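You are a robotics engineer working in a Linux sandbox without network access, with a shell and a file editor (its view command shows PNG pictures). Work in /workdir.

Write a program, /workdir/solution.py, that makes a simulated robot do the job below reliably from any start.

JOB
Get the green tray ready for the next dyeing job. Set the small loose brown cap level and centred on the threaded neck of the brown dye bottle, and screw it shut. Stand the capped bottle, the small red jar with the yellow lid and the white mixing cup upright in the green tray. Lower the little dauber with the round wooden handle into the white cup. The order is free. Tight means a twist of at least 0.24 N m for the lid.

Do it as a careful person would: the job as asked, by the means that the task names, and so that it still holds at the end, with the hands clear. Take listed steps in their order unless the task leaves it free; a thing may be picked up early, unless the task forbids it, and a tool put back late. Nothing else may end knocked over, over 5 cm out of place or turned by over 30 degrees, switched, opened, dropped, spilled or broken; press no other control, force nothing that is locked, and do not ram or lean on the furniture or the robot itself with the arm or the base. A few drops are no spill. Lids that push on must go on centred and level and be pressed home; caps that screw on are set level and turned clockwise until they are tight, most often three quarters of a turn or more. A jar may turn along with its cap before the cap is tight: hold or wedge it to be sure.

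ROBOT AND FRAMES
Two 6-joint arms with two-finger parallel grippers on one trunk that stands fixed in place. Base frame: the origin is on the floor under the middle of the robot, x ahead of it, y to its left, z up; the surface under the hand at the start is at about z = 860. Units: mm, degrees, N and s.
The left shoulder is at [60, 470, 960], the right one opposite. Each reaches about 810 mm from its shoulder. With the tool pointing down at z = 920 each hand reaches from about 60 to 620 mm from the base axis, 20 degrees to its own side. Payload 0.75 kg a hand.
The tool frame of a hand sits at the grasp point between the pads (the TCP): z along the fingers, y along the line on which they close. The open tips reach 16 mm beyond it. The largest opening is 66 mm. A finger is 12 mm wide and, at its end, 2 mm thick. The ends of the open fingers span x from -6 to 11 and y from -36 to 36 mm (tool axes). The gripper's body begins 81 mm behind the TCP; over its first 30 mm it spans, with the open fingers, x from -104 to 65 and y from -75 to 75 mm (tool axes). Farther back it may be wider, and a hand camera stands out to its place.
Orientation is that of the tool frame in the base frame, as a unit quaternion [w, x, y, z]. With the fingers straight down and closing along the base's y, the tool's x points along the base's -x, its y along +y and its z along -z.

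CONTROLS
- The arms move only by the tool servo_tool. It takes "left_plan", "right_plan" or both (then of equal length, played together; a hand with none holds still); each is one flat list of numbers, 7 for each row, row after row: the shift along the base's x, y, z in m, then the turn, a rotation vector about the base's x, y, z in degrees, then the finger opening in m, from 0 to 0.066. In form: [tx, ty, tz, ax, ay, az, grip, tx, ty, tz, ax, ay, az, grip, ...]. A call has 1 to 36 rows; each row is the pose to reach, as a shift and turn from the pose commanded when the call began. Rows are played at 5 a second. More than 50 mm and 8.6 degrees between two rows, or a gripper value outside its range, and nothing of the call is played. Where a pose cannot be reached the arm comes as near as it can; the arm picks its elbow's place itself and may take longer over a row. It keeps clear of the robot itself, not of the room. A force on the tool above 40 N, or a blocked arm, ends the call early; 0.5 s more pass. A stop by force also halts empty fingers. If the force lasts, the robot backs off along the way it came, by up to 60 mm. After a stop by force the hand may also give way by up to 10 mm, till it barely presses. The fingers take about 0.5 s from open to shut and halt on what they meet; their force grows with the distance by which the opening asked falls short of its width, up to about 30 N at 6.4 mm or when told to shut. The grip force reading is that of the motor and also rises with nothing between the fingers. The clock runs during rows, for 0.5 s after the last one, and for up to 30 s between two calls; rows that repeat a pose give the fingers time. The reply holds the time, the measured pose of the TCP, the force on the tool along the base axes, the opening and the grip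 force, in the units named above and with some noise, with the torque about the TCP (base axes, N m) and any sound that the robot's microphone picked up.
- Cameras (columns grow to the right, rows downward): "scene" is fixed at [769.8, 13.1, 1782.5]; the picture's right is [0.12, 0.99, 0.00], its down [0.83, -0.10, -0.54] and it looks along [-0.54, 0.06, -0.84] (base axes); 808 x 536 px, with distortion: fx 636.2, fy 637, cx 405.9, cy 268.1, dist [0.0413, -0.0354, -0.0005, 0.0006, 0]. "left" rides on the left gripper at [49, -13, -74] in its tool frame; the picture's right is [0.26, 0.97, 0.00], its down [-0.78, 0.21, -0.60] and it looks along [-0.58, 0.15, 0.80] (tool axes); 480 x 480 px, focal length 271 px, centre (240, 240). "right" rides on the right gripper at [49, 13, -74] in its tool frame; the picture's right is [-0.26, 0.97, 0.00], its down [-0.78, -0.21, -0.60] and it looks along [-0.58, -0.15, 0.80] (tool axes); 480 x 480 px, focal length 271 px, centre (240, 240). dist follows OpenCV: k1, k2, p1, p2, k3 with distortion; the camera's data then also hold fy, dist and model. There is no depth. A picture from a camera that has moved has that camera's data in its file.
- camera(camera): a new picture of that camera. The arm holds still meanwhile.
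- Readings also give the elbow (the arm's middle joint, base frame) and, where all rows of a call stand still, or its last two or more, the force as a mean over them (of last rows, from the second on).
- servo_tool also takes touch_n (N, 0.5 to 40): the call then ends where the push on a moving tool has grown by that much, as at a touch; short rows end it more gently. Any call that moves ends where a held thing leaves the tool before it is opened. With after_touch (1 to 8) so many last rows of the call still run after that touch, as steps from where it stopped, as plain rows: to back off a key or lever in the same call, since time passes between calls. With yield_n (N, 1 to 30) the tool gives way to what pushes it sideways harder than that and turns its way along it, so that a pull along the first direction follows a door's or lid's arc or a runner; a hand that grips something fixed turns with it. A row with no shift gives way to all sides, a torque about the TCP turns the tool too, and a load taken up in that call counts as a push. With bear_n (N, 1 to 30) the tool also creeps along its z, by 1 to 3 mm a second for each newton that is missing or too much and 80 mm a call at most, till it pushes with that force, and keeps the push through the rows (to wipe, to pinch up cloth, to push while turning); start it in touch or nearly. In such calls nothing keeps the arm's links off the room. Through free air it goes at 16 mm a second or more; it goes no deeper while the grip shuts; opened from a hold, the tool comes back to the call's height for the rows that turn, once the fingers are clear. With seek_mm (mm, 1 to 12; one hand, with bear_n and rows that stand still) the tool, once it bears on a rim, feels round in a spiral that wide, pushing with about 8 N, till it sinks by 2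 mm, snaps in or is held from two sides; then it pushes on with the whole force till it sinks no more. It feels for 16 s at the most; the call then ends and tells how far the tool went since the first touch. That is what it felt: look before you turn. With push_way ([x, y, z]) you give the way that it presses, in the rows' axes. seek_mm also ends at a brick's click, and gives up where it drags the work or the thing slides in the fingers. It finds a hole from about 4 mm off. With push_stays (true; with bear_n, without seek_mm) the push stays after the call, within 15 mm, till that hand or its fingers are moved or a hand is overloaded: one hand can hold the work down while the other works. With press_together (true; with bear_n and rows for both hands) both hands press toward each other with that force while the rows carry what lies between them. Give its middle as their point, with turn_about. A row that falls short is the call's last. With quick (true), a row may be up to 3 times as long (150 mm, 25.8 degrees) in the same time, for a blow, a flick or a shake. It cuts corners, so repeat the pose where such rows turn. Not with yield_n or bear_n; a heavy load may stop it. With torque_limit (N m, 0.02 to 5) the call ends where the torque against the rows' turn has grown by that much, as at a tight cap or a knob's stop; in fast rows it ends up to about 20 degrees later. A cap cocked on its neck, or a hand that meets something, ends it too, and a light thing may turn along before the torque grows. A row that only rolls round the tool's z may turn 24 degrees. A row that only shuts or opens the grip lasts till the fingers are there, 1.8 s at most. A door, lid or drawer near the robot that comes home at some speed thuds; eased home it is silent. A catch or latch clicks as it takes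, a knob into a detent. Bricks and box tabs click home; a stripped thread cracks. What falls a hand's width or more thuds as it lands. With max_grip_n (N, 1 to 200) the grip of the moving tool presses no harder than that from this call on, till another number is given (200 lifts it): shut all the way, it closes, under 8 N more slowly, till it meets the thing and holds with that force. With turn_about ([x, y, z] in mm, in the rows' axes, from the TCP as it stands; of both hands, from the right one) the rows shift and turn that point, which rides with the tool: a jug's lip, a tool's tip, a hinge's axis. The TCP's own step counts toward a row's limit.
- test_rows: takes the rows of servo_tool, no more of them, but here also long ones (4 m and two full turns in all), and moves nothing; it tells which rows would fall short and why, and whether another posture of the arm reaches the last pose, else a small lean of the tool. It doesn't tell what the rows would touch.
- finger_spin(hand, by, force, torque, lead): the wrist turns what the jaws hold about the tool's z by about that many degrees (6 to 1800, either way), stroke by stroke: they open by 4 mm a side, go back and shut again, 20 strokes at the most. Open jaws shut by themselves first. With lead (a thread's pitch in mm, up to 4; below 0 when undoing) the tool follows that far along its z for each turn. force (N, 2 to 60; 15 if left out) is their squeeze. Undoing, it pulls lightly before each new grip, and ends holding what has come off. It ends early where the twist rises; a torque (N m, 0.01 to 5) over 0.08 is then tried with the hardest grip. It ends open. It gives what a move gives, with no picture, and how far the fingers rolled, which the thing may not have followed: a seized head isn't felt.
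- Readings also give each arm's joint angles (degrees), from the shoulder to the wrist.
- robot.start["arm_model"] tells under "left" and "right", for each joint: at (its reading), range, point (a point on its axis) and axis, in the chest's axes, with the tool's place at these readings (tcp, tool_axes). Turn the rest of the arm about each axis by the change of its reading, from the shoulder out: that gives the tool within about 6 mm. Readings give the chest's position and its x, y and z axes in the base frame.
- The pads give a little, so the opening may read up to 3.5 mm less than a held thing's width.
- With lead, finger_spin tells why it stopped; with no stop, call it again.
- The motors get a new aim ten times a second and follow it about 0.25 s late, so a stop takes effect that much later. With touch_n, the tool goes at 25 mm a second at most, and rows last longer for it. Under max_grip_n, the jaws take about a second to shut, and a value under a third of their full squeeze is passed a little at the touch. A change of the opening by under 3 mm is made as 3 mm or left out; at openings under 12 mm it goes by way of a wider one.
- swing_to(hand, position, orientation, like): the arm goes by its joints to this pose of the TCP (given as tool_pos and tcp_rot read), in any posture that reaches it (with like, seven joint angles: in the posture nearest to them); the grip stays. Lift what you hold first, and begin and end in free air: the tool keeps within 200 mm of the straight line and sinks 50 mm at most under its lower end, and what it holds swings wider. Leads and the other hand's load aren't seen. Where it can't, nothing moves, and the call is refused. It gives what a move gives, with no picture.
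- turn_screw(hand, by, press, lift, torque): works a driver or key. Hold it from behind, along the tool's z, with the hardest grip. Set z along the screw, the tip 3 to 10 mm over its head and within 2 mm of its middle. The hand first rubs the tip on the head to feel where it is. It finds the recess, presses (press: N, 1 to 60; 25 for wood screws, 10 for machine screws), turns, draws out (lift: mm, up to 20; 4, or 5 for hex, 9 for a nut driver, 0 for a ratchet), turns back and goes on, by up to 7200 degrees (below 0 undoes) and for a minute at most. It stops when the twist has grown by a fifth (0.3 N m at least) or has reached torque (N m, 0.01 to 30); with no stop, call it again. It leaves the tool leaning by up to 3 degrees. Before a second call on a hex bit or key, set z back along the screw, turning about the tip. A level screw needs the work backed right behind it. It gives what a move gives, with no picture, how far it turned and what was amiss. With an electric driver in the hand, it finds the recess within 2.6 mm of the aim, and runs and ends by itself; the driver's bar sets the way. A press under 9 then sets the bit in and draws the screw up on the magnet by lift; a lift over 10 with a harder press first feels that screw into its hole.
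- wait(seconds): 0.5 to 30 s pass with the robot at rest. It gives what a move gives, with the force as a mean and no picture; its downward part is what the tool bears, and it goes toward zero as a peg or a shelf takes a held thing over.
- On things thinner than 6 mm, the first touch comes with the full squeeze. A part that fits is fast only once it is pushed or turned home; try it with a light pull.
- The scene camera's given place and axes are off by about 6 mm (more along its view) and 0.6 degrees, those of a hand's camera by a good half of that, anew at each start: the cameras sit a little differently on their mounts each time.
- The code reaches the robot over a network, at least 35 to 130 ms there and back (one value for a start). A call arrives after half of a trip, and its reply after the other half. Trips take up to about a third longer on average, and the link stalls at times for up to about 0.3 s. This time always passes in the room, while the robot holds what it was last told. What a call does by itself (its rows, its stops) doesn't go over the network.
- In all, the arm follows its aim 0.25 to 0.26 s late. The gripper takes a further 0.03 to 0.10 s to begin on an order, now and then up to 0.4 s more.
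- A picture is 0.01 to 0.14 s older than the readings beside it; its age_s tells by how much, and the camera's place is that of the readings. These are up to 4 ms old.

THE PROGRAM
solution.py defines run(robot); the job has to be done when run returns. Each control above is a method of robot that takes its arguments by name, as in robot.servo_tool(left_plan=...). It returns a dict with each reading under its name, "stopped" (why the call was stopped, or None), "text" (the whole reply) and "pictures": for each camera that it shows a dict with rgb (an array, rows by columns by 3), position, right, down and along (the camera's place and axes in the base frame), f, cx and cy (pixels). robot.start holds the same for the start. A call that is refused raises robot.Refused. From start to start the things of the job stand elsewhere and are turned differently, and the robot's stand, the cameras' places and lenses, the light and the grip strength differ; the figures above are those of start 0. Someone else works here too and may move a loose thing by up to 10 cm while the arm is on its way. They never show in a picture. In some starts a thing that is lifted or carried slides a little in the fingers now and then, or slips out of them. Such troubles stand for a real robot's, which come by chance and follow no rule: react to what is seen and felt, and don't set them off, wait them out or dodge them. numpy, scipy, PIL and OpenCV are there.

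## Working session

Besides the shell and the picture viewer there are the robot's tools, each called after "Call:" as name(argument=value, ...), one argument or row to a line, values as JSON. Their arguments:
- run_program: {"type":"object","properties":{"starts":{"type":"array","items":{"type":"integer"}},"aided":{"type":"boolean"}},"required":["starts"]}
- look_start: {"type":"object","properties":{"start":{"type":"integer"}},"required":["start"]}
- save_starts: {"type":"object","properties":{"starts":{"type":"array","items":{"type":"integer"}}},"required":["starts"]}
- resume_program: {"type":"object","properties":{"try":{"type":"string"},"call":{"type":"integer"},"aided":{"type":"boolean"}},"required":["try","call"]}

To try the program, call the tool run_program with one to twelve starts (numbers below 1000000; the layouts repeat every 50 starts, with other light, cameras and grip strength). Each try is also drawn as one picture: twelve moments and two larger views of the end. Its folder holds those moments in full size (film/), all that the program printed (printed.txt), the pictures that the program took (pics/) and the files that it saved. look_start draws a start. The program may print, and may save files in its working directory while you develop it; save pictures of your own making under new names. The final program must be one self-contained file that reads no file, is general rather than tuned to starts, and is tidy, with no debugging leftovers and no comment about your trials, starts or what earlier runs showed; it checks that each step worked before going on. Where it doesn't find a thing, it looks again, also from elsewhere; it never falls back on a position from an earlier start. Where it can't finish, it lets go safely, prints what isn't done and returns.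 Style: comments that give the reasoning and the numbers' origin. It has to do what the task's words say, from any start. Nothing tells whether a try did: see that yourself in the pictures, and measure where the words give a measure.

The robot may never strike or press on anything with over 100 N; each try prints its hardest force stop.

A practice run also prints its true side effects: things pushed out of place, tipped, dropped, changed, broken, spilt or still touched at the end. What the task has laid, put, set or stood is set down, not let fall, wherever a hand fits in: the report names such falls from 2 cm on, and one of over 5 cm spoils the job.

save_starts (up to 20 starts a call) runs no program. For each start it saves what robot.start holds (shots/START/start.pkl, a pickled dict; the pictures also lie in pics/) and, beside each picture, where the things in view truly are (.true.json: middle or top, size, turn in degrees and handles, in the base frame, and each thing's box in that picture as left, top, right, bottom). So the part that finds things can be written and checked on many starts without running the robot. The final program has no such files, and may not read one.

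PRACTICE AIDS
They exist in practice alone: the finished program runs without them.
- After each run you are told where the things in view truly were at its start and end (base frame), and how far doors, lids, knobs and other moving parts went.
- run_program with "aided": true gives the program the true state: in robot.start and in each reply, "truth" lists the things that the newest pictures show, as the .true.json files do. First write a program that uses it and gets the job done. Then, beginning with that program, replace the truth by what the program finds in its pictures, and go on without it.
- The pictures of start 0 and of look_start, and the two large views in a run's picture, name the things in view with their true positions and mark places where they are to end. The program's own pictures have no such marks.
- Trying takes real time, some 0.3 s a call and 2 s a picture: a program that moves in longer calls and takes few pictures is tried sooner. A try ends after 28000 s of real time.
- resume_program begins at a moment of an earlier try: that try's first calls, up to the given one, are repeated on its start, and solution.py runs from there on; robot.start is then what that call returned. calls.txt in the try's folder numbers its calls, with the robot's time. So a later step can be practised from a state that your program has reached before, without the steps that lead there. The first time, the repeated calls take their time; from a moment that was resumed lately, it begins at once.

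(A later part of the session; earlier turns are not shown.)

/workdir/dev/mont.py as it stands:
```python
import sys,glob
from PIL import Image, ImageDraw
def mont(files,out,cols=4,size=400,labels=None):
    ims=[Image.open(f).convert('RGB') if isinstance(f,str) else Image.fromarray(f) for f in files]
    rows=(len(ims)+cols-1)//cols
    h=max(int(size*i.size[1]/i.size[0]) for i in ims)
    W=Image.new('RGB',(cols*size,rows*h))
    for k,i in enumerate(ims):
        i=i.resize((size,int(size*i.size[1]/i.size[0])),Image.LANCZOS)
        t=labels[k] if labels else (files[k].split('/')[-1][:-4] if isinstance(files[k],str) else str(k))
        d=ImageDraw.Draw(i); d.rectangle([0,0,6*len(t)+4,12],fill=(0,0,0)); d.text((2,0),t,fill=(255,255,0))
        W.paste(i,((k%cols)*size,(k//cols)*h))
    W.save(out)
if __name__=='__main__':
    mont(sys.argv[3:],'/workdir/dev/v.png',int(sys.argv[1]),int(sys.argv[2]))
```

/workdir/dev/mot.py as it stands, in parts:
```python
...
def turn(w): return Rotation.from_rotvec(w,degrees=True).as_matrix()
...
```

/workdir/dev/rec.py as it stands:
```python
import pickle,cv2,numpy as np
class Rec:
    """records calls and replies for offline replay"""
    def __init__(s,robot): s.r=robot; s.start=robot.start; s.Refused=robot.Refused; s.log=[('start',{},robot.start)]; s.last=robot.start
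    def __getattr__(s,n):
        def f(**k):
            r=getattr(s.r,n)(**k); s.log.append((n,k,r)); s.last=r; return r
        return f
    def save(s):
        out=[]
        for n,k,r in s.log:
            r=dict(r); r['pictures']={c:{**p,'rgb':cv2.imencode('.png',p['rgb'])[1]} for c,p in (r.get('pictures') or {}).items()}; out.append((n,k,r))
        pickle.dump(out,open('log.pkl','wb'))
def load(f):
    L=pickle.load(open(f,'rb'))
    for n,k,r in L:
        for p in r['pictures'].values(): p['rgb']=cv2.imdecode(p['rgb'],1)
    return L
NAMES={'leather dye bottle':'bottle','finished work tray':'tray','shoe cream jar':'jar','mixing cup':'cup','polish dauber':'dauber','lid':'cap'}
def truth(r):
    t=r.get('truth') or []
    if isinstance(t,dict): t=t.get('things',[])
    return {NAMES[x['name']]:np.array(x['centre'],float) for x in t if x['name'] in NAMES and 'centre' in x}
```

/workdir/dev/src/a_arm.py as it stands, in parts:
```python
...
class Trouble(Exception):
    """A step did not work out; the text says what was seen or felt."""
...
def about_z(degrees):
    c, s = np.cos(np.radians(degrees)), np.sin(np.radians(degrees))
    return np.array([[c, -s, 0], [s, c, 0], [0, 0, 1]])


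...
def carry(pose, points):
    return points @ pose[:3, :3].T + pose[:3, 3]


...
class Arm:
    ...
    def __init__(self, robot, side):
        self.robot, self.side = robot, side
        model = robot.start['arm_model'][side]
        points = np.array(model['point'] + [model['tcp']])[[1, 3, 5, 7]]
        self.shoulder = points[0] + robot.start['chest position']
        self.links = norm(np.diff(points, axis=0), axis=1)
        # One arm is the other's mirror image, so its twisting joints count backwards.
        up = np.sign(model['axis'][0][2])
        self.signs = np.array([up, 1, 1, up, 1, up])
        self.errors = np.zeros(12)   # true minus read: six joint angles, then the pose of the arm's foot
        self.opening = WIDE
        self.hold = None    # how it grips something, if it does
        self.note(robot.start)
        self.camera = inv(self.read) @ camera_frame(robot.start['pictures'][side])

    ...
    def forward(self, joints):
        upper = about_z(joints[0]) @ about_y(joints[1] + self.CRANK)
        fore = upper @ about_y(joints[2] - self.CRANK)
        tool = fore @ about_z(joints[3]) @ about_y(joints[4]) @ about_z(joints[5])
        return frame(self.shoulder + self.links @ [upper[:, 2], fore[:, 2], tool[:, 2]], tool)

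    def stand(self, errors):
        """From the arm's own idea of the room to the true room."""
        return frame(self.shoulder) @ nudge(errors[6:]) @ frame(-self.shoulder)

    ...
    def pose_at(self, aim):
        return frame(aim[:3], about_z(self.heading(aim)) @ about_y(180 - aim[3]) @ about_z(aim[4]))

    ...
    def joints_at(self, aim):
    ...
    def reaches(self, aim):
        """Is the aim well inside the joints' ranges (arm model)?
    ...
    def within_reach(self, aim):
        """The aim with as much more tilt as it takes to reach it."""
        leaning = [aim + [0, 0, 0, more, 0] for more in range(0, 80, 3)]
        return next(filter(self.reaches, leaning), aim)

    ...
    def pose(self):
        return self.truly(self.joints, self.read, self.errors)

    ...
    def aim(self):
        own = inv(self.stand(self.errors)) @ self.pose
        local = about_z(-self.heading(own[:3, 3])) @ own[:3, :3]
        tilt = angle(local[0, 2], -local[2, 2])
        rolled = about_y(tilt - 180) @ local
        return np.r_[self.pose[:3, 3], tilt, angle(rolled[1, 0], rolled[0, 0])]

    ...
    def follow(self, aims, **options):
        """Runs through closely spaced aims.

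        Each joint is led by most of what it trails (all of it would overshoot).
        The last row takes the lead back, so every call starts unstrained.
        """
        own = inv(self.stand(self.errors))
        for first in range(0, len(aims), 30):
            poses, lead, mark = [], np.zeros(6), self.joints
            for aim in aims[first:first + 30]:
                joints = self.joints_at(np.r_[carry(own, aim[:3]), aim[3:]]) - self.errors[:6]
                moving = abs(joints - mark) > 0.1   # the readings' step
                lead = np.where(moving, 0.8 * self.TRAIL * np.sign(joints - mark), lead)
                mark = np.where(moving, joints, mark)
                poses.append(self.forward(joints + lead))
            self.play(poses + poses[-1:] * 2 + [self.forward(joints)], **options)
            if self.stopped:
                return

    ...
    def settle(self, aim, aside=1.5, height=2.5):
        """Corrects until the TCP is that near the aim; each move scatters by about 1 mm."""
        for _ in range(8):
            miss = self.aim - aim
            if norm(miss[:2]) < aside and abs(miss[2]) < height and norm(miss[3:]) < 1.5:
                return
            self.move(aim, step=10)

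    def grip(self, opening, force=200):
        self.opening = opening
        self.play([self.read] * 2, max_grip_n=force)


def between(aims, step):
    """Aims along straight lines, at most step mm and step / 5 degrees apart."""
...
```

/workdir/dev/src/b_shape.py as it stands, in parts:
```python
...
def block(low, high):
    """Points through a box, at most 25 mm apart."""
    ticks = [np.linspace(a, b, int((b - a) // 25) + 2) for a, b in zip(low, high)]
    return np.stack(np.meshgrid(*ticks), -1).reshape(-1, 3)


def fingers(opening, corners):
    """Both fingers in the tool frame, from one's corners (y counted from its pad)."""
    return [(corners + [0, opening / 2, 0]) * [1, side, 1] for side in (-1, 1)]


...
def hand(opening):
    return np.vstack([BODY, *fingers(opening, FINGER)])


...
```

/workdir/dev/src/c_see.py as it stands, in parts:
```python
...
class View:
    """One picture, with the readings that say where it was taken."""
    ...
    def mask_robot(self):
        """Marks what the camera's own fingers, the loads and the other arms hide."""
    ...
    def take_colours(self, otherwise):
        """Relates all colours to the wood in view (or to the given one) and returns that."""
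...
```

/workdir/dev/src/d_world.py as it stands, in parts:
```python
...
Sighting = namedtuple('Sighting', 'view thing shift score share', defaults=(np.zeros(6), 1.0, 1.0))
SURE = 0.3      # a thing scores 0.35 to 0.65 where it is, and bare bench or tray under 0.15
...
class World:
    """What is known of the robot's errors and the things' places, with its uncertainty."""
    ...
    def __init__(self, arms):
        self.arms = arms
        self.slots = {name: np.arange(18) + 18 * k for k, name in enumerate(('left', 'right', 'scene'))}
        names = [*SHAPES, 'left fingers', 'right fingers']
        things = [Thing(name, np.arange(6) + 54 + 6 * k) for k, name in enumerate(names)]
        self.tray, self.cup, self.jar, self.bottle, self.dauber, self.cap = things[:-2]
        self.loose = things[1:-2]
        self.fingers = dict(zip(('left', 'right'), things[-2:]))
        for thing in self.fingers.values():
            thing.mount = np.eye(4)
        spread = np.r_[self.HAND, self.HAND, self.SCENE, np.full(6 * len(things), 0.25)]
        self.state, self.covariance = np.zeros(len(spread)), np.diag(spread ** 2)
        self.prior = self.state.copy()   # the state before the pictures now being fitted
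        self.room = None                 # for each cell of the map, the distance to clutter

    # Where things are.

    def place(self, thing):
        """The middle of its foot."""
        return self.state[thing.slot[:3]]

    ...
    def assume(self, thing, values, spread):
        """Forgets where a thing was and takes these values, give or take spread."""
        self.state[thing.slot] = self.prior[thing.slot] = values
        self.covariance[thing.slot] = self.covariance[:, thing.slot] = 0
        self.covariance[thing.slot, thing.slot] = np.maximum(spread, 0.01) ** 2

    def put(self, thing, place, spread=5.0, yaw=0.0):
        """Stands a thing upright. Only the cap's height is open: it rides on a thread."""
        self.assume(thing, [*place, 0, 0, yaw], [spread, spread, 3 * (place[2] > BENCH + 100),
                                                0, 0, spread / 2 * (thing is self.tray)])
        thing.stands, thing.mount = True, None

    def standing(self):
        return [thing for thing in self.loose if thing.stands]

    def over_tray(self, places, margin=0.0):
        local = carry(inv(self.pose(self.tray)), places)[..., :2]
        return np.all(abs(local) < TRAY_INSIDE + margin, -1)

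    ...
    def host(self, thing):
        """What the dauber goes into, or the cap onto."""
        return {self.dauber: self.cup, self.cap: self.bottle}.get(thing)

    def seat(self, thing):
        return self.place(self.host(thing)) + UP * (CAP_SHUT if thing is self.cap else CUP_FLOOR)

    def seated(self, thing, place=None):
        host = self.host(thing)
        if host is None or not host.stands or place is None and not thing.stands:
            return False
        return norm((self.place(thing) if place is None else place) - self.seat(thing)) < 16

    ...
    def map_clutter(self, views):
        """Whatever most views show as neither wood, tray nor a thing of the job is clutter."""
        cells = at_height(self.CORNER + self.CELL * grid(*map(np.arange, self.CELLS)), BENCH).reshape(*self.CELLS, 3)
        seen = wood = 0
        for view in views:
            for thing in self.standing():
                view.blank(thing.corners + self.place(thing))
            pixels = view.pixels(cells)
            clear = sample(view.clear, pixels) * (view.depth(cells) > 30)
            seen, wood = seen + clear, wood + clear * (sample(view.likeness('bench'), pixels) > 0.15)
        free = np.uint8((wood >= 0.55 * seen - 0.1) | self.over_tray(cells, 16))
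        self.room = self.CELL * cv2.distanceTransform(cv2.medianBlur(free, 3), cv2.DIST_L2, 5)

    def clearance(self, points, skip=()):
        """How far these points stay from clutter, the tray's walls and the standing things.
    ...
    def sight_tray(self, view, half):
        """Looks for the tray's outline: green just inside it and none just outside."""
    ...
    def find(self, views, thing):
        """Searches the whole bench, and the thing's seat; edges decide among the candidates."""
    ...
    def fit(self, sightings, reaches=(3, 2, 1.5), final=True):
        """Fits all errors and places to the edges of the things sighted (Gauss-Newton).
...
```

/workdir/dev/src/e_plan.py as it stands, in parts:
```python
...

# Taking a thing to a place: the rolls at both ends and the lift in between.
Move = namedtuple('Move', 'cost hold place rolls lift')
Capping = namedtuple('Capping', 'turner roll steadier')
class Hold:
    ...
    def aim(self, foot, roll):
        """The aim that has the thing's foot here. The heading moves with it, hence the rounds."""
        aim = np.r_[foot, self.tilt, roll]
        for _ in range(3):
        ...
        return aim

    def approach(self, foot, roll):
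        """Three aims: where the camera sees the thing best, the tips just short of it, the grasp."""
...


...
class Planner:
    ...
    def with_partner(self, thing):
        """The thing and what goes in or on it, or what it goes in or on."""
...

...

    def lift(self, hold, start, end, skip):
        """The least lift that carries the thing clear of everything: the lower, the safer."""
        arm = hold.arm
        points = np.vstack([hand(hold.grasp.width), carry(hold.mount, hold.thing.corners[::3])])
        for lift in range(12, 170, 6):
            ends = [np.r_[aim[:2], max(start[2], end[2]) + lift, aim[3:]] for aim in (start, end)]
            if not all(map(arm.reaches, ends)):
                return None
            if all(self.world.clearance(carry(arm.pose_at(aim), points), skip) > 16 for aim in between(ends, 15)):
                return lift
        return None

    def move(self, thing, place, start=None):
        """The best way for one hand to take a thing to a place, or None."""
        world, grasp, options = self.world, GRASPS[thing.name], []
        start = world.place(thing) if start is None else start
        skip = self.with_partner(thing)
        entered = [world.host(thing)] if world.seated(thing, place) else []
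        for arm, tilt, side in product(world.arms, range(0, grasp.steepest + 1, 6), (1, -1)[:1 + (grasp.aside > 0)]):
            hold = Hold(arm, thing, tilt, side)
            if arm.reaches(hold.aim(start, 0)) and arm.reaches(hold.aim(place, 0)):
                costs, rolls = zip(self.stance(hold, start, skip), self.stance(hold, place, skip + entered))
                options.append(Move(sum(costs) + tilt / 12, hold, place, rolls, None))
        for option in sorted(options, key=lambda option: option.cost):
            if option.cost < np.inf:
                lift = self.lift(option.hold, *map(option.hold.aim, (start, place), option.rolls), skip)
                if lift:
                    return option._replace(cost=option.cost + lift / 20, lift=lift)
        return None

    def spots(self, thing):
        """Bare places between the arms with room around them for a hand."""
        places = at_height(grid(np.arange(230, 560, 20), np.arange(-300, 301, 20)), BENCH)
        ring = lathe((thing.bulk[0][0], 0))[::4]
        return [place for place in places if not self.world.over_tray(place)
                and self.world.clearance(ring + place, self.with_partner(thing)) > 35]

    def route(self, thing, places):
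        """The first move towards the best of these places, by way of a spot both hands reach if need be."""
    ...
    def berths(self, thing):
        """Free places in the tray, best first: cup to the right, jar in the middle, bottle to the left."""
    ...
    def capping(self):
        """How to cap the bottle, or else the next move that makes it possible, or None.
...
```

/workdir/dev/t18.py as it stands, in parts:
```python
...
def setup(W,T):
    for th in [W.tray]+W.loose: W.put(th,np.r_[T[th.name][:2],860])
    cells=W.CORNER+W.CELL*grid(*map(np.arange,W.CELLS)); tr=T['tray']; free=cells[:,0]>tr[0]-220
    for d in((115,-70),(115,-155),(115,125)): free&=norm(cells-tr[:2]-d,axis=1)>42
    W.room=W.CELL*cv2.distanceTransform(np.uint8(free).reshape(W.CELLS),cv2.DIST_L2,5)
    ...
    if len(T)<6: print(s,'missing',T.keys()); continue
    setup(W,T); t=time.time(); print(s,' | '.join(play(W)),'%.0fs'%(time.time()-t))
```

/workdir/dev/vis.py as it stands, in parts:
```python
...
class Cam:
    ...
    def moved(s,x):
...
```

```bash
cd /workdir/dev && python3 - <<'E'
p='src/d_world.py'; s=open(p).read()
s=s.replace('''        free = np.uint8((wood >= 0.55 * seen - 0.1) | self.over_tray(cells, 16))
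        self.room = self.CELL * cv2.distanceTransform(cv2.medianBlur(free, 3), cv2.DIST_L2, 5)
''','''        free = cv2.medianBlur(np.uint8((wood >= 0.55 * seen - 0.1) | self.over_tray(cells, 16)), 3)
        # The bench begins with the first row that is all wood; short of it there is nothing to hit.
        first = np.argmax(wood.sum(1) > 0.85 * seen.sum(1))
        free[:first + 2] = 1
        self.front = cells[first, 0, 0]
        self.room = self.CELL * cv2.distanceTransform(free, cv2.DIST_L2, 5)
''')
s=s.replace('''        self.room = None                 # for each cell of the map, the distance to clutter
''','''        self.room = None                 # for each cell of the map, the distance to clutter
        self.front = None                # x of the bench's front edge
''')
open(p,'w').write(s)
p='src/e_plan.py'; s=open(p).read()
i=s.index("    def lift(self"); j=s.index("    def move(self, thing")
s=s[:i]+'''    def path(self, hold, start, end, skip):
        """The lowest way to carry the thing clear of everything, straight or by one bend."""
        arm = hold.arm
        points = np.vstack([hand(hold.grasp.width), carry(hold.mount, hold.thing.corners[::3])])
        across = np.r_[np.cross(UP, (end - start)[:3]), 0, 0] / max(norm((end - start)[:2]), 1)
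        for lift in (12, 27, 42, 48, 60, 78, 90, 99, 114, 132, 156):
            ends = [np.r_[aim[:2], max(start[2], end[2]) + lift, aim[3:]] for aim in (start, end)]
            if not all(map(arm.reaches, ends)):
                return None
            for bend in (0, 50, -50, 100, -100, 150, -150):
                path = [ends[0], (ends[0] + ends[1]) / 2 + bend * across, ends[1]]
                if arm.reaches(path[1]) and path[1][0] > self.world.front + 45 and all(
                        self.world.clearance(carry(arm.pose_at(aim), points), skip) > 16 for aim in between(path, 15)):
                    return path
        return None

'''+s[j:]
s=s.replace('''                lift = self.lift(option.hold, *map(option.hold.aim, (start, place), option.rolls), skip)
                if lift:
                    return option._replace(cost=option.cost + lift / 20, lift=lift)
''','''                ends = list(map(option.hold.aim, (start, place), option.rolls))
                if path := self.path(option.hold, *ends, skip):
                    return option._replace(cost=option.cost + (path[0] - ends[0])[2] / 20, path=path)
''').replace("'cost hold place rolls lift'","'cost hold place rolls path'").replace("and the lift in between","and the aims in between")
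s=s.replace("np.arange(230, 560, 20), np.arange(-300, 301, 20)","np.arange(self.world.front + 65, 560, 20), np.arange(-300, 301, 20)")
open(p,'w').write(s)
p='t18.py'; s=open(p).read()
s=s.replace("free=cells[:,0]>tr[0]-220","free=cells[:,0]>0; W.front=tr[0]-220").replace("m.lift","m.path[0][2]-m.hold.aim(W.place(th),0)[2]").replace("setup(W,T); t=time.time(); print(s,","setup(W,T); t=time.time(); print(s,T['tray'][:2],")
open(p,'w').write(s)
E
python3 t18.py
```

```text
0 [ 405. -159.] jar:l t0 l12 c2->[250  20] | jar:r t18 l45 c4 | cup:r t0 l45 c2 | dauber:r t0 l100 c5 | bottle:r t24 l42 c4->[ 270 -180] | CAP:r r358 | bottle:r t12 l45 c3 3s
1 [ 405. -152.] jar:l t42 l45 c8 | cup:r t0 l45 c2 | dauber:r t0 l100 c5 | CAP:l r381 | bottle:r t36 l81 c19 1s
2 [ 405. -143.] jar:l t30 l51 c10 | cup:r t0 l45 c2 | dauber:r t0 l100 c5 | bottle:r t36 l42 c7->[ 250 -160] | CAP:r r363 | bottle:r t0 l81 c5 2s
3 [455. -64.] jar:l t6 l42 c4->[300 120] | jar:r t36 l45 c8 | cup:r t6 l45 c3 | dauber:r t6 l100 c6 | bottle:l t0 l12 c1->[340 180] | CAP:l r403 | bottle:l t30 l45 c5 2s
4 [ 405. -179.] jar:r t30 l45 c10 | cup:r t0 l45 c2 | dauber:r t0 l100 c5 | bottle:r t12 l42 c3->[ 250 -200] | CAP:r r330 | bottle:r t6 l45 c3 1s
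5 [505. -37.] jar:l t36 l45 c9 | cup:r t24 l45 c4 | dauber:r t24 l100 c7 | CAP:l r422 | bottle:l t48 l45 c14 1s
6 [ 405. -184.] jar:l t6 l12 c1->[250   0] | jar:r t6 l45 c3 | cup:r t0 l45 c2 | dauber:r t0 l100 c5 | bottle:r t24 l42 c4->[ 270 -200] | CAP:r r342 | bottle:r t6 l45 c3 1s
7 [455. -48.] jar:l t30 l45 c8 | cup:r t12 l45 c3 | dauber:r t12 l100 c6 | CAP:l r407 | bottle:l t36 l45 c9 1s
8 [ 455. -261.] jar:l t30 l42 c14->[300   0] | jar:r t12 l45 c3 | cup:r t0 l45 c2 | dauber:r t0 l100 c5 | bottle:l t18 l12 c2->[320 140] | cap:r t6 l12 c1->[300   0] | CAP:l r420 | bottle:r t42 l45 c11 2s
9 [ 405. -226.] jar:l t18 l12 c2->[250   0] | jar:r t0 l45 c6 | cup:r t0 l45 c2 | dauber:r t0 l100 c5 | bottle:r t12 l42 c3->[ 250 -240] | CAP:r r298 | bottle:r t0 l45 c2 1s
10 [455. -91.] jar:l t36 l45 c7 | cup:r t0 l45 c3 | dauber:r t6 l100 c6 | CAP:l r388 | bottle:l t42 l45 c19 1s
11 [ 405. -244.] jar:r t42 l51 c24 | cup:r t0 l45 c2 | dauber:r t0 l100 c5 | bottle:r t0 l42 c2->[ 250 -240] | CAP:r r298 | bottle:r t0 l45 c2 1s
12 [ 455. -119.] jar NONE | cup:r t0 l45 c2 | dauber:r t0 l100 c5 | bottle:l t42 l42 c8->[ 320 -140] | CAP:r r420 | bottle:r t30 l45 c5 3s
13 [405. -70.] jar:l t24 l45 c6 | cup:r t0 l45 c2 | dauber:r t0 l100 c5 | CAP:l r379 | bottle:l t36 l81 c9 1s
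14 [455. -28.] jar:l t36 l51 c7 | cup:r t12 l45 c4 | dauber:r t18 l100 c6 | bottle:l t0 l12 c1->[300 200] | CAP:l r361 | bottle:l t24 l45 c4 2s
15 [405. -94.] jar:l t30 l45 c6 | cup:r t0 l45 c2 | dauber:r t0 l100 c5 | CAP:l r352 | bottle:l t42 l81 c16 2s
16 [ 405. -269.] jar:r t30 l45 c5 | cup:r t0 l45 c2 | dauber:r t0 l100 c5 | bottle:r t6 l12 c1->[250 -60] | CAP:r r451 | bottle:r t0 l45 c2 1s
17 [432.  50.] jar:l t18 l51 c4 | cup:r t24 l45 c4 | dauber:r t24 l100 c7 | bottle:l t0 l12 c1->[277 240] | CAP:l r316 | bottle:l t6 l45 c3 1s
18 [ 405. -218.] jar NONE | cup:r t0 l45 c2 | dauber:r t0 l100 c5 | bottle:r t24 l42 c4->[ 250 -240] | CAP:r r298 | bottle:r t0 l45 c2 2s
19 [ 405. -208.] jar:l t54 l93 c18 | cup:r t0 l45 c2 | dauber:r t0 l100 c5 | bottle:r t36 l42 c6->[ 250 -220] | CAP:r r314 | bottle:r t0 l81 c5 1s
```

```bash
cd /workdir/dev && cat > src/f_job.py <<'E'
from e_plan import *
# ------------------------------------------------------------------ the job

ABOVE_ALL = BENCH + 155     # an empty hand travels above the capped bottle (132 mm)


class Job:
    def __init__(self, robot):
        self.robot = robot
        self.arms = [Arm(robot, side) for side in ('left', 'right')]
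        self.world = World(self.arms)
        self.planner = Planner(self.world)
        self.wood = np.array([180, 145, 115])   # a typical picture's wood, till the bench has been seen
        self.tight = False

    # Getting about.

    def above(self, arm, aim):
        for _ in range(2):
            lowest = carry(arm.pose_at(aim), hand(arm.opening))[:, 2].min()
            aim = arm.within_reach(aim + np.r_[UP * max(0, ABOVE_ALL - lowest), 0, 0])
        return aim

    def travel(self, arm, aim):
        arm.move(self.above(arm, arm.aim), self.above(arm, aim), aim, step=35)

    def park(self, *arms):
        """Takes hands back to their own side, out of the other's way and the scene camera's view."""
        for arm in arms:
            aim = np.r_[arm.shoulder[:2] + [240, 0], BENCH + 260, 0, 0]
            if norm(arm.aim[:3] - aim[:3]) > 30:
                self.travel(arm, aim)

    def other(self, arm):
        return self.arms[arm is self.arms[0]]

    # Looking.

    def shoot(self, arm=None):
        """A picture by this arm's camera, or by the scene camera."""
        cover = [carry(each.pose @ each.hold.mount, each.hold.thing.corners) for each in self.arms if each.hold]
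        for each in self.arms:
            if each is not arm:
                ball = block((-45, -45, -45), (45, 45, 45))
                wrist = carry(each.pose, -each.links[2] * UP)
                cover += [carry(each.pose, hand(each.width)), np.vstack([ball + wrist, ball + each.elbow]),
                          np.vstack([ball + each.shoulder, ball + each.elbow])]
        name = arm.side if arm else 'scene'
        view = View(self.robot.camera(camera=name)['pictures'][name], arm, cover)
        view.place(np.r_[self.world.state[self.world.slots[name]], np.zeros(6)])
        view.mask_robot()
        self.wood = view.take_colours(self.wood)
        return view

    def viewpoint(self, arm, target, height, tilt, roll):
        """An aim that has the target in the part of the picture above the fingers, or None."""
        for tilt in range(tilt, 66, 5):
            aim = np.r_[(target[:2] + arm.shoulder[:2]) / 2, BENCH + height, tilt, roll]
            for _ in range(8):
                camera = arm.pose_at(aim) @ arm.camera
                ray = camera[:3, :3] @ [0, -0.35, 1]
                hit = camera[:3, 3] + ray * (BENCH - camera[2, 3]) / min(ray[2], -0.2)
                aim[:2] += 0.5 * (target - hit)[:2]
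            if arm.reaches(aim) and aim[0] < 620:   # tall machines stand farther back
                return aim
        return None

    def survey(self, turn):
        """Finds everything, and calibrates both arms against the tray and their own fingers.

        The pictures are taken in varied postures, so that the joints' errors can
        be told apart, and from other places at each turn.
        """
        world = self.world
        self.park(*self.arms)
        for thing in [world.tray, *world.loose]:
            thing.stands = False
        views = [self.shoot()]
        world.find(views, world.tray)
        middle = world.place(world.tray) if world.tray.stands else np.array([430, 0, BENCH])
        middle = middle + min(turn, 1) * about_z(137.5 * turn) @ [40, 0, 0]
        for arm in self.arms:
            arm.opening = WIDE
            for back, out, height, tilt, roll in ((60, 250, 320, 0, 0), (60, 0, 320, 0, 0), (0, 0, 270, 0, 80),
                                                  (0, 0, 220, 20, 0), (0, 0, 270, 0, -80)):
                aim = self.viewpoint(arm, middle + [-back, out * np.sign(arm.shoulder[1]), 0], height, tilt, roll)
                if aim is not None:
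                    arm.move(aim, step=35)
                    views.append(self.shoot(arm))
            self.park(arm)
        if not world.tray.stands:
            world.find(views, world.tray)
        # Before calibration the tray may appear 60 mm off in a hand's picture.
        sightings = [world.sight_tray(view, 60) for view in views if world.tray.stands]
        sightings = [sighting for sighting in sightings if sighting.score > 0.15]
        if {sighting.view.arm for sighting in sightings} < set(self.arms) | {None}:
            raise Trouble('the tray is not seen by every camera')
        world.fit(sightings, (12, 6, 3), final=False)
        sightings = [Sighting(sighting.view, world.tray) for sighting in sightings]
        sightings += [Sighting(view, world.fingers[view.name]) for view in views if view.arm]
        world.fit(sightings, (10, 6, 3, 2), final=False)
        for view in views:
            view.mask_robot()
        for thing in world.loose:
            world.find(views, thing)
        sightings += [sighting for view, thing in product(views, world.standing())
                      if (sighting := world.sight(view, thing)).score > SURE]
        world.fit(sightings)
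        world.map_clutter(views)

    def look(self, arm, thing=None, around=False):
        """Measures a thing anew; with around, also makes sure that nothing else has been moved."""
        world = self.world
        views = [self.shoot(arm)] + ([self.shoot()] if around else [])
        if thing:
            sighting = world.sight(views[0], thing)
            if sighting.score < SURE - 0.05:
                raise Trouble(f'the {thing.name} is not seen where it should be')
            self.shift(thing, world.place(thing))
            world.fit([sighting])
        if around:
            self.check(views, thing)

    def check(self, views, but=None):
        world = self.world
        for thing in world.standing():
            sightings = [world.sight(view, thing) for view in views if thing is not but]
            if any(s.share > 0.9 for s in sightings) and all(s.score < SURE - 0.1 for s in sightings):
                raise Trouble(f'the {thing.name} is no longer where it was')
        best = max((world.sight_tray(view, 36) for view in views), key=lambda sighting: sighting.score)
        if best.share > 0.5 and (best.score < 0.15 or norm(best.shift) > 8):
            raise Trouble('the tray is no longer where it was')

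    def shift(self, thing, place):
        """Notes a thing's new place, and that of what rides in or on it."""
        change = place - self.world.place(thing)
        for each in self.planner.with_partner(thing):
            self.world.put(each, self.world.place(each) + change)

    # Taking and setting down.

    def take(self, hold, roll):
        """Closes in on a thing in two steps, looking at each, since it may be moved meanwhile."""
        arm, thing, world = hold.arm, hold.thing, self.world
        arm.opening = hold.grasp.opening
        self.travel(arm, hold.approach(world.place(thing), roll)[0])
        self.look(arm, thing, around=True)
        arm.settle(hold.approach(world.place(thing), roll)[1], aside=2.5, height=4)
        self.look(arm, thing)
        arm.settle(hold.aim(world.place(thing), roll))
        arm.grip(0)
        arm.hold = hold
        if abs(arm.width - hold.grasp.width) > 5:
            raise Trouble(f'the fingers closed to {arm.width:.0f} mm on the {thing.name}')

    def let_go(self, arm):
        """Opens just clear of the thing and backs away from it."""
        hold, arm.hold = arm.hold, None
        arm.grip(min(hold.grasp.opening, hold.grasp.width + 16))
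        back = np.r_[25 * UP - 70 * arm.pose[:3, 2], 0, 0]
        start = arm.aim
        arm.move(*[arm.within_reach(start + share * back) for share in (0.5, 1)], step=15)

    def set_down(self, arm, place, roll):
        """Lowers the load and presses it on by 5 mm, about 5 N with these soft joints."""
        aim = arm.hold.aim(place, roll)
        arm.settle(aim + [0, 0, 10, 0, 0], aside=2.5, height=4)
        arm.move(aim - [0, 0, 5, 0, 0], step=5)

    def bring(self, move):
        arm, thing, world = move.hold.arm, move.hold.thing, self.world
        self.park(self.other(arm))
        self.take(move.hold, move.rolls[0])
        load = self.planner.with_partner(thing)
        offsets = [world.place(each) - world.place(thing) for each in load]
        for each in load:
            each.stands = False
        arm.move(np.r_[arm.aim[:2], move.path[0][2:]], step=12)
        # In short legs: the arm's sag changes as it stretches, and each leg makes up for that.
        for aim in between(move.path, 90):
            arm.move(aim, step=20)
        arm.settle(move.path[-1], aside=2.5, height=5)
        self.look(arm, around=True)
        self.set_down(arm, move.place, move.rolls[1])
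        foot = (arm.pose @ move.hold.mount)[:3, 3]
        for each, offset in zip(load, offsets):
            world.put(each, np.r_[foot[:2], move.place[2]] + offset)
        self.let_go(arm)
        self.look(arm, thing)

    def screw(self, plan):
        raise Trouble('not yet')

    # The whole of it.

    def undone(self):
        world = self.world
        return [thing for thing in (world.jar, world.cup, world.dauber, world.cap, world.bottle) if not (
            thing.stands and (world.seated(thing) and (thing is world.dauber or self.tight) if world.host(thing)
                              else world.over_tray(world.place(thing), -20)))]

    def next_step(self):
        """The first step that is easy, in the order that leaves the hands most room; else the easiest."""
        world, planner, undone, steps = self.world, self.planner, self.undone(), []
        for thing in undone:
            if not thing.stands or world.host(thing) and not world.host(thing).stands:
                raise Trouble(f'the {(world.host(thing) if thing.stands else thing).name} is not found')
            if thing is world.cap:
                step = planner.capping()
            elif thing is world.dauber:
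                step = world.cup not in undone and planner.route(thing, [world.seat(thing)])
            else:
                step = (thing is not world.bottle or world.cap not in undone) and planner.route(thing, planner.berths(thing))
            if step:
                if isinstance(step, Capping) or step.cost < 15:
                    return step
                steps.append(step)
        if not steps:
            raise Trouble('no hand has room to go on')
        return min(steps, key=lambda step: step.cost)

    def work(self):
        for _ in range(16):
            if not self.undone():
                return
            step = self.next_step()
            if isinstance(step, Capping):
                self.screw(step)
            else:
                self.bring(step)
E
cat > trace.py <<'E'
"""development wrapper: logs to log.txt"""
import sys,os,time,traceback
import numpy as np
from rec import *
np.set_printoptions(precision=1,suppress=True,linewidth=200)
def instrument(M,robot):
    f=open('log.txt','w')
    def log(*a): print('[%d]'%(len(robot.log)-1),*a,file=f,flush=True)
    M.log=log
    def wrap(cls,name,after):
        old=getattr(cls,name)
        def new(self,*a,**k):
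            try: r=old(self,*a,**k)
            except M.Trouble as t: log('TROUBLE in',name,t); raise
            after(self,r,*a,**k); return r
        setattr(cls,name,new)
    def true(n):
        for _,_,r in robot.log[::-1]:
            t=truth(r)
            if n in t: return t[n]
    M.true=true
    wrap(M.World,'find',lambda W,r,v,th:log('find',th.name,th.stands,W.place(th),true(th.name),np.round(sorted(W.scores)[::-1][:2],2).tolist()))
    wrap(M.Arm,'settle',lambda a,r,aim,**k:log('  settle',a.side,aim,'miss',a.aim-aim,'F',a.force))
    wrap(M.Arm,'grip',lambda a,r,*x,**k:log('  grip',a.side,x,a.width,a.aim))
    wrap(M.Job,'look',lambda J,r,arm,th=None,**k:log('  look',th and (th.name,J.world.place(th),true(th.name))))
    wrap(M.Job,'next_step',lambda J,s:log('STEP',(s.turner.arm.side,s.roll) if isinstance(s,M.Capping) else s and (s.hold.thing.name,s.hold.arm.side,s.hold.tilt,s.rolls,s.place,round(s.cost),s.path)))
    old=M.World.sight
    def sight(W,v,th,values=None,half=7.0):
        s=old(W,v,th,values,half)
        if values is None and s.share>0: M.SIGHTS.append((len(robot.log)-1,v.name,th.name,round(float(s.score),2),round(float(s.share),2)))
        return s
    M.SIGHTS=[]; M.World.sight=sight
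    return log
E
python3 - <<'E'
p='/workdir/dev/rec.py'; s=open(p).read()
s=s.replace("and 'centre' in x}","and 'centre' in x and not (x['name']=='lid' and x['centre'][0]>600)}")
open(p,'w').write(s)
E
cat > ../solution.py <<'E'
import sys; sys.path.insert(0,'/workdir/dev'); sys.path.insert(0,'/workdir/dev/src')
import f_job as M
from f_job import *
from trace import instrument
from rec import *
import importlib.util
def run(robot):
    robot=Rec(robot); log=instrument(M,robot)
    try:
        job=Job(robot); job.survey(0); job.work()
    except Trouble as t: print(t)
    finally: robot.save(); log(M.SIGHTS)
E
mv trace.py tracer.py; sed -i 's/from trace import/from tracer import/' ../solution.py
```

```text
(no output)
```

Call:
run_program(
  starts=[7,0],
  aided=true,
)

```text
start 7: the program crashed; ended at 45 s after 25 calls; force stops 0; side effects: none; picture: runs/012_start7/film.png
truly, at the start (base frame, mm): leather dye bottle middle [310.0, 148.0, 924.0], turned 47.0 degrees; finished work tray top [455.0, -48.0, 863.0], turned 90.0 degrees; shoe cream jar middle [370.0, 237.0, 890.0], turned 139.0 degrees; mixing cup middle [429.0, -241.0, 898.0], turned -67.0 degrees; polish dauber middle [300.0, -25.0, 895.0], turned -98.0 degrees; lid middle [310.0, 52.0, 868.0], turned 90.0 degrees; finished work tray middle [455.0, -48.0, 872.0], turned 90.0 degrees; open polish tin middle [580.0, 82.0, 867.0], turned -90.0 degrees; polish tin middle [570.0, -118.0, 872.0], turned -61.0 degrees; polish tin middle [570.0, -203.0, 872.0], turned -25.0 degrees; brush drawer middle [435.0, -253.0, 740.0], slid to 0.0 (shut 0.0, open 336.0); polish drawer middle [435.0, 216.0, 740.0], slid to 0.0 (shut 0.0, open 336.0)
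truly, at the end (base frame, mm): leather dye bottle middle [310.0, 148.0, 924.0], turned 47.0 degrees; finished work tray top [455.0, -48.0, 863.0], turned 90.0 degrees; shoe cream jar middle [370.0, 237.0, 890.0], turned 139.0 degrees; mixing cup middle [429.0, -241.0, 898.0], turned -67.0 degrees; polish dauber middle [300.0, -25.0, 895.0], turned -98.0 degrees; finished work tray middle [455.0, -48.0, 872.0], turned 90.0 degrees; polish tin middle [570.0, -118.0, 872.0], turned -61.0 degrees; polish tin middle [570.0, -203.0, 872.0], turned -25.0 degrees; lid middle [310.0, 52.0, 868.0], turned 90.0 degrees; open polish tin middle [580.0, 82.0, 867.0], turned -90.0 degrees; button pack middle [720.0, -168.0, 863.0], turned -91.0 degrees; button pack middle [720.0, -73.0, 863.0], turned -93.0 degrees; button pack middle [720.0, 22.0, 863.0], turned -91.0 degrees; ribbon reel middle [730.0, -348.0, 875.0], turned -90.0 degrees
truly, parts that move: brush drawer slides from 0 (shut) to 336 (open) mm: 0 at the start, 0 to 0 on the way, 0 at the end; polish drawer slides from 0 (shut) to 336 (open) mm: 0 at the start, 0 to 0 on the way, 0 at the end; sealer timer dial turns from 0 (shut) to 180 (open) degrees: 0 at the start, 0 to 0 on the way, 0 at the end
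Traceback (most recent call last):
  File "solution.py", line 10, in run
    job=Job(robot); job.survey(0); job.work()
                    ~~~~~~~~~~^^^
  File "/workdir/dev/src/f_job.py", line 90, in survey
    self.park(arm)
    ~~~~~~~~~^^^^^
  File "/workdir/dev/src/f_job.py", line 32, in park
    self.travel(arm, aim)
    ~~~~~~~~~~~^^^^^^^^^^
  File "/workdir/dev/src/f_job.py", line 25, in travel
    arm.move(self.above(arm, arm.aim), self.above(arm, aim), aim, step=35)
    ~~~~~~~~^^^^^^^^^^^^^^^^^^^^^^^^^^^^^^^^^^^^^^^^^^^^^^^^^^^^^^^^^^^^^^
  File "/workdir/dev/src/a_arm.py", line 189, in move
    self.follow(between([self.aim, *aims], step))
    ~~~~~~~~~~~^^^^^^^^^^^^^^^^^^^^^^^^^^^^^^^^^^
  File "/workdir/dev/src/a_arm.py", line 183, in follow
    self.play(poses + poses[-1:] * 2 + [self.forward(joints)], **options)
    ~~~~~~~~~^^^^^^^^^^^^^^^^^^^^^^^^^^^^^^^^^^^^^^^^^^^^^^^^^^^^^^^^^^^^
  File "/workdir/dev/src/a_arm.py", line 166, in play
    self.note(self.robot.servo_tool(**{self.side + '_plan': [float(v) for v in rows]}, **options))
              ~~~~~~~~~~~~~~~~~~~~~^^^^^^^^^^^^^^^^^^^^^^^^^^^^^^^^^^^^^^^^^^^^^^^^^^^^^^^^^^^^^^
  File "/workdir/dev/rec.py", line 7, in f
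    r=getattr(s.r,n)(**k); s.log.append((n,k,r)); s.last=r; return r
Refused: row 4 steps farther than a row can; nothing moved

start 0: the program crashed; ended at 42 s after 25 calls; force stops 0; side effects: none; picture: runs/012_start0/film.png
truly, at the start (base frame, mm): leather dye bottle middle [355.0, 27.0, 924.0], turned -163.0 degrees; finished work tray top [405.0, -159.0, 863.0], turned 90.0 degrees; shoe cream jar middle [382.0, 179.0, 890.0], turned -92.0 degrees; mixing cup middle [264.0, -266.0, 898.0], turned 52.0 degrees; polish dauber middle [293.0, -118.0, 895.0], turned -147.0 degrees; finished work tray middle [405.0, -159.0, 872.0], turned 90.0 degrees; polish tin middle [520.0, -314.0, 872.0], turned -25.0 degrees; polish tin middle [520.0, -229.0, 872.0], turned -61.0 degrees; lid middle [260.0, -59.0, 868.0], turned 90.0 degrees; dusty shoe middle [551.0, 620.0, 902.0], turned -86.0 degrees; buckle drawer middle [385.0, 535.0, 740.0], slid to 0.0 (shut 0.0, open 336.0)
truly, at the end (base frame, mm): leather dye bottle middle [355.0, 27.0, 924.0], turned -163.0 degrees; finished work tray top [405.0, -159.0, 863.0], turned 90.0 degrees; shoe cream jar middle [382.0, 179.0, 890.0], turned -92.0 degrees; mixing cup middle [264.0, -266.0, 898.0], turned 52.0 degrees; polish dauber middle [293.0, -118.0, 895.0], turned -147.0 degrees; finished work tray middle [405.0, -159.0, 872.0], turned 90.0 degrees; polish tin middle [520.0, -229.0, 872.0], turned -61.0 degrees; polish tin middle [520.0, -314.0, 872.0], turned -25.0 degrees; open polish tin middle [530.0, -29.0, 867.0], turned -90.0 degrees; lid middle [260.0, -59.0, 868.0], turned 90.0 degrees; button pack middle [670.0, -184.0, 863.0], turned -92.0 degrees; button pack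 middle [670.0, -279.0, 863.0], turned -91.0 degrees; dusty shoe middle [551.0, 620.0, 902.0], turned -86.0 degrees; button pack middle [670.0, -89.0, 863.0], turned -91.0 degrees; ribbon reel middle [680.0, -459.0, 875.0], turned -90.0 degrees; sealer timer dial middle [738.0, -10.0, 890.0], turned to 0.0 degrees (shut 0.0, open 180.0)
truly, parts that move: buckle drawer slides from 0 (shut) to 336 (open) mm: 0 at the start, 0 to 0 on the way, 0 at the end; brush drawer slides from 0 (shut) to 336 (open) mm: 0 at the start, 0 to 0 on the way, 0 at the end; polish drawer slides from 0 (shut) to 336 (open) mm: 0 at the start, 0 to 0 on the way, 0 at the end; sealer timer dial turns from 0 (shut) to 180 (open) degrees: 0 at the start, 0 to 0 on the way, 0 at the end
Traceback (most recent call last):
  File "solution.py", line 10, in run
    job=Job(robot); job.survey(0); job.work()
                    ~~~~~~~~~~^^^
  File "/workdir/dev/src/f_job.py", line 90, in survey
    self.park(arm)
    ~~~~~~~~~^^^^^
  File "/workdir/dev/src/f_job.py", line 32, in park
    self.travel(arm, aim)
    ~~~~~~~~~~~^^^^^^^^^^
  File "/workdir/dev/src/f_job.py", line 25, in travel
    arm.move(self.above(arm, arm.aim), self.above(arm, aim), aim, step=35)
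    ~~~~~~~~^^^^^^^^^^^^^^^^^^^^^^^^^^^^^^^^^^^^^^^^^^^^^^^^^^^^^^^^^^^^^^
  File "/workdir/dev/src/a_arm.py", line 189, in move
    self.follow(between([self.aim, *aims], step))
    ~~~~~~~~~~~^^^^^^^^^^^^^^^^^^^^^^^^^^^^^^^^^^
  File "/workdir/dev/src/a_arm.py", line 183, in follow
    self.play(poses + poses[-1:] * 2 + [self.forward(joints)], **options)
    ~~~~~~~~~^^^^^^^^^^^^^^^^^^^^^^^^^^^^^^^^^^^^^^^^^^^^^^^^^^^^^^^^^^^^
  File "/workdir/dev/src/a_arm.py", line 166, in play
    self.note(self.robot.servo_tool(**{self.side + '_plan': [float(v) for v in rows]}, **options))
              ~~~~~~~~~~~~~~~~~~~~~^^^^^^^^^^^^^^^^^^^^^^^^^^^^^^^^^^^^^^^^^^^^^^^^^^^^^^^^^^^^^^
  File "/workdir/dev/rec.py", line 7, in f
    r=getattr(s.r,n)(**k); s.log.append((n,k,r)); s.last=r; return r
Refused: row 5 steps farther than a row can; nothing moved
```

```bash
cd /workdir/dev && python3 - <<'E'
p='src/a_arm.py'; s=open(p).read()
i=s.index("        own = inv(self.stand(self.errors))\n        for first"); j=s.index("                moving =")
s=s[:i]+'''        own, path = inv(self.stand(self.errors)), [self.joints]
        for aim in aims:
            joints = self.joints_at(np.r_[carry(own, aim[:3]), aim[3:]]) - self.errors[:6]
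            # A row may turn by 8.6 degrees, and the lead takes up to 3 of them.
            turn = Rotation.from_matrix((inv(self.forward(path[-1])) @ self.forward(joints))[:3, :3])
            path += list(np.linspace(path[-1], joints, int(np.degrees(turn.magnitude()) / 5.5) + 2)[1:])
        for first in range(1, len(path), 30):
            poses, lead, mark = [], np.zeros(6), self.joints
            for joints in path[first:first + 30]:
'''+s[j:]
open(p,'w').write(s)
E
sed -i 's/    except Trouble as t: print(t)/    except Trouble as t: print(t)\n    except Exception:\n        import traceback; print(traceback.format_exc()[-500:])/' ../solution.py
```

```text
(no output)
```

Call:
run_program(
  starts=[7,0],
  aided=true,
)

```text
start 7: the program ran to its end; ended at 84 s after 28 calls; force stops 0; side effects: none; picture: runs/013_start7/film.png
truly, at the start (base frame, mm): leather dye bottle middle [310.0, 148.0, 924.0], turned 47.0 degrees; finished work tray top [455.0, -48.0, 863.0], turned 90.0 degrees; shoe cream jar middle [370.0, 237.0, 890.0], turned 139.0 degrees; mixing cup middle [429.0, -241.0, 898.0], turned -67.0 degrees; polish dauber middle [300.0, -25.0, 895.0], turned -98.0 degrees; lid middle [310.0, 52.0, 868.0], turned 90.0 degrees; finished work tray middle [455.0, -48.0, 872.0], turned 90.0 degrees; open polish tin middle [580.0, 82.0, 867.0], turned -90.0 degrees; polish tin middle [570.0, -118.0, 872.0], turned -61.0 degrees; polish tin middle [570.0, -203.0, 872.0], turned -25.0 degrees; brush drawer middle [435.0, -253.0, 740.0], slid to 0.0 (shut 0.0, open 336.0); polish drawer middle [435.0, 216.0, 740.0], slid to 0.0 (shut 0.0, open 336.0)
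truly, at the end (base frame, mm): leather dye bottle middle [310.0, 148.0, 924.0], turned 47.0 degrees; finished work tray top [455.0, -48.0, 863.0], turned 90.0 degrees; shoe cream jar middle [370.0, 237.0, 890.0], turned 139.0 degrees; mixing cup middle [429.0, -241.0, 898.0], turned -67.0 degrees; polish dauber middle [300.0, -25.0, 895.0], turned -98.0 degrees; lid middle [310.0, 52.0, 868.0], turned 90.0 degrees; open polish tin middle [580.0, 82.0, 867.0], turned -90.0 degrees; finished work tray middle [455.0, -48.0, 872.0], turned 90.0 degrees; faded bag flap middle [700.0, 360.0, 862.0], turned -90.0 degrees
truly, parts that move: brush drawer slides from 0 (shut) to 336 (open) mm: 0 at the start, 0 to 0 on the way, 0 at the end; polish drawer slides from 0 (shut) to 336 (open) mm: 0 at the start, 0 to 0 on the way, 0 at the end; sealer timer dial turns from 0 (shut) to 180 (open) degrees: 0 at the start, 0 to 0 on the way, 0 at the end
workdir/dev/src/d_world.py", line 168, in sight_tray
    shown = view.outside(points, self.screens(view, self.tray, None))
                                 ~~~~~~~~~~~~^^^^^^^^^^^^^^^^^^^^^^^
  File "/workdir/dev/src/d_world.py", line 140, in screens
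    nearer = norm((there - view.camera[:3, 3])[:2]) < norm((place - view.camera[:3, 3])[:2])
                                                            ~~~~~~^~~~~~~~~~~~~~~~~~~~
TypeError: unsupported operand type(s) for -: 'NoneType' and 'float'

start 0: the program ran to its end; ended at 83 s after 28 calls; force stops 0; side effects: none; picture: runs/013_start0/film.png
truly, at the start (base frame, mm): leather dye bottle middle [355.0, 27.0, 924.0], turned -163.0 degrees; finished work tray top [405.0, -159.0, 863.0], turned 90.0 degrees; shoe cream jar middle [382.0, 179.0, 890.0], turned -92.0 degrees; mixing cup middle [264.0, -266.0, 898.0], turned 52.0 degrees; polish dauber middle [293.0, -118.0, 895.0], turned -147.0 degrees; finished work tray middle [405.0, -159.0, 872.0], turned 90.0 degrees; polish tin middle [520.0, -314.0, 872.0], turned -25.0 degrees; polish tin middle [520.0, -229.0, 872.0], turned -61.0 degrees; lid middle [260.0, -59.0, 868.0], turned 90.0 degrees; dusty shoe middle [551.0, 620.0, 902.0], turned -86.0 degrees; buckle drawer middle [385.0, 535.0, 740.0], slid to 0.0 (shut 0.0, open 336.0)
truly, at the end (base frame, mm): leather dye bottle middle [355.0, 27.0, 924.0], turned -163.0 degrees; finished work tray top [405.0, -159.0, 863.0], turned 90.0 degrees; shoe cream jar middle [382.0, 179.0, 890.0], turned -92.0 degrees; mixing cup middle [264.0, -266.0, 898.0], turned 52.0 degrees; polish dauber middle [293.0, -118.0, 895.0], turned -147.0 degrees; lid middle [260.0, -59.0, 868.0], turned 90.0 degrees; open polish tin middle [530.0, -29.0, 867.0], turned -90.0 degrees; faded bag flap middle [650.0, 210.0, 862.0], turned -90.0 degrees; polish tin middle [520.0, -314.0, 872.0], turned -25.0 degrees; finished work tray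 middle [405.0, -159.0, 872.0], turned 90.0 degrees; polish tin middle [520.0, -229.0, 872.0], turned -61.0 degrees; button pack middle [670.0, -89.0, 863.0], turned -91.0 degrees
truly, parts that move: buckle drawer slides from 0 (shut) to 336 (open) mm: 0 at the start, 0 to 0 on the way, 0 at the end; brush drawer slides from 0 (shut) to 336 (open) mm: 0 at the start, 0 to 0 on the way, 0 at the end; polish drawer slides from 0 (shut) to 336 (open) mm: 0 at the start, 0 to 0 on the way, 0 at the end; sealer timer dial turns from 0 (shut) to 180 (open) degrees: 0 at the start, 0 to 0 on the way, 0 at the end
workdir/dev/src/d_world.py", line 168, in sight_tray
    shown = view.outside(points, self.screens(view, self.tray, None))
                                 ~~~~~~~~~~~~^^^^^^^^^^^^^^^^^^^^^^^
  File "/workdir/dev/src/d_world.py", line 140, in screens
    nearer = norm((there - view.camera[:3, 3])[:2]) < norm((place - view.camera[:3, 3])[:2])
                                                            ~~~~~~^~~~~~~~~~~~~~~~~~~~
TypeError: unsupported operand type(s) for -: 'NoneType' and 'float'
```

```bash
cd /workdir/dev && sed -i 's/self.screens(view, self.tray, None)/self.screens(view, self.tray, self.place(self.tray))/' src/d_world.py && cat > replay.py <<'E'
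import sys; sys.path.insert(0,'/workdir/dev/src'); sys.path.insert(0,'/workdir/dev')
import os; os.environ['OPENBLAS_NUM_THREADS']='1'
from rec import *
from mont import mont
class End(BaseException): pass
class Replay:
    class Refused(Exception): pass
    def __init__(s,f,upto=10**9): s.L=load(f if f.endswith('pkl') else f'/workdir/runs/{f}/log.pkl'); s.start=s.L[0][2]; s.log=s.L[:1]; s.upto=upto
    def __getattr__(s,n):
        def f(**k):
            i=len(s.log)
            if i>=min(len(s.L),s.upto+1) or s.L[i][0]!=n: raise End(i,n)
            s.log.append(s.L[i]); return s.L[i][2]
        return f
if __name__=='__main__':
    import f_job as M, tracer
    os.chdir('/tmp'); r=Replay(sys.argv[1]); tracer.instrument(M,r)
    try: job=M.Job(r); job.survey(0); job.work()
    except (End,M.Trouble) as e: print('END',e)
    print(open('/tmp/log.txt').read())
E
python3 replay.py 013_start7
```

```text
END (29, 'servo_tool')
[3] find tray True [458.5 -45.5 860. ] [455. -48. 872.] [0.74, 0.65]
[25] find cup True [ 427.8 -241.9  860. ] [ 429. -241.  898.] [0.66, 0.33]
[25] find jar True [369.5 234.9 860. ] [370. 237. 890.] [0.53, 0.32]
[25] find bottle True [309.5 146.7 860. ] [310. 148. 924.] [0.48, 0.16]
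[25] find dauber True [299.4 -25.8 860. ] [300. -25. 895.] [0.52, 0.09]
[25] find cap True [309.5  50.3 860. ] [310.  52. 868.] [0.61, 0.18]
[25] STEP ('jar', 'left', 30, (0, 0), array([454.7,  30.5, 863. ]), 8, [array([370.2, 234.9, 942. ,  30. ,   0. ]), array([504.8, 170.9, 942. ,  30. ,   0. ]), array([454.7,  30.5, 942. ,  30. ,   0. ])])
[28]   look ('jar', array([370.6, 234.5, 860. ]), array([370., 237., 890.]))
```

```bash
cd /workdir/dev && python3 - <<'E'
p='src/f_job.py'; s=open(p).read()
s=s.replace('''    def screw(self, plan):
        raise Trouble('not yet')
''','''    def screw(self, plan):
        world, turner, steadier = self.world, plan.turner.arm, plan.steadier.arm
        cap, bottle = world.cap, world.bottle
        self.park(steadier)
        self.take(plan.turner, plan.roll)
        x, _, z = carry(inv(turner.pose @ plan.turner.mount), world.place(cap))
        world.assume(cap, [x, 0, z, 0, 0, 0], [1, 0.3, 1.5, 0.5, 2, 0])
        cap.stands, cap.mount = False, plan.turner.mount
        turner.move(turner.aim + [0, 0, 15, 0, 0], step=10)
        self.travel(turner, plan.turner.aim(world.place(bottle) + [0, 170 * np.sign(turner.shoulder[1]), 160], 0))
        self.take(plan.steadier, 0)
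        for height in (200, 180):
            for roll in (60, 0, -60):
                turner.move(plan.turner.aim(world.place(bottle) + UP * height, roll))
                self.shoot(turner)
        self.shoot(steadier); self.shoot()
        raise Trouble('not yet')
''')
open(p,'w').write(s)
E
cat > ../solution.py <<'E'
import sys; sys.path.insert(0,'/workdir/dev'); sys.path.insert(0,'/workdir/dev/src')
from devrun import run
E
cat > devrun.py <<'E'
import json,traceback
import f_job as M
from tracer import instrument
from rec import *
class Hybrid(Rec):
    """replays an earlier log up to a call, then goes live"""
    def __init__(s,robot,f,call):
        Rec.__init__(s,robot); s.old=load(f'/workdir/runs/{f}/log.pkl')[:call+1]; s.start=s.old[0][2]; s.log=s.old[:1]
    def __getattr__(s,n):
        live=Rec.__getattr__(s,n)
        def f(**k):
            i=len(s.log)
            if i>=len(s.old): return live(**k)
            assert s.old[i][0]==n,(i,n); s.log.append(s.old[i]); return s.old[i][2]
        return f
def run(robot):
    if 'arm_model' in robot.start and robot.start['time_s']<0.01: robot=Rec(robot)
    else: robot=Hybrid(robot,*open('/workdir/dev/resume.txt').read().split()[:1],int(open('/workdir/dev/resume.txt').read().split()[1]))
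    log=instrument(M,robot)
    try:
        if hasattr(M,'run'): M.run(robot)
        else: job=M.Job(robot); job.survey(0); job.work()
    except M.Trouble as t: print(t)
    except Exception: print(traceback.format_exc()[-600:])
    finally: robot.save(); open('sights.txt','w').write(repr(M.SIGHTS))
E
```

```text
(no output)
```

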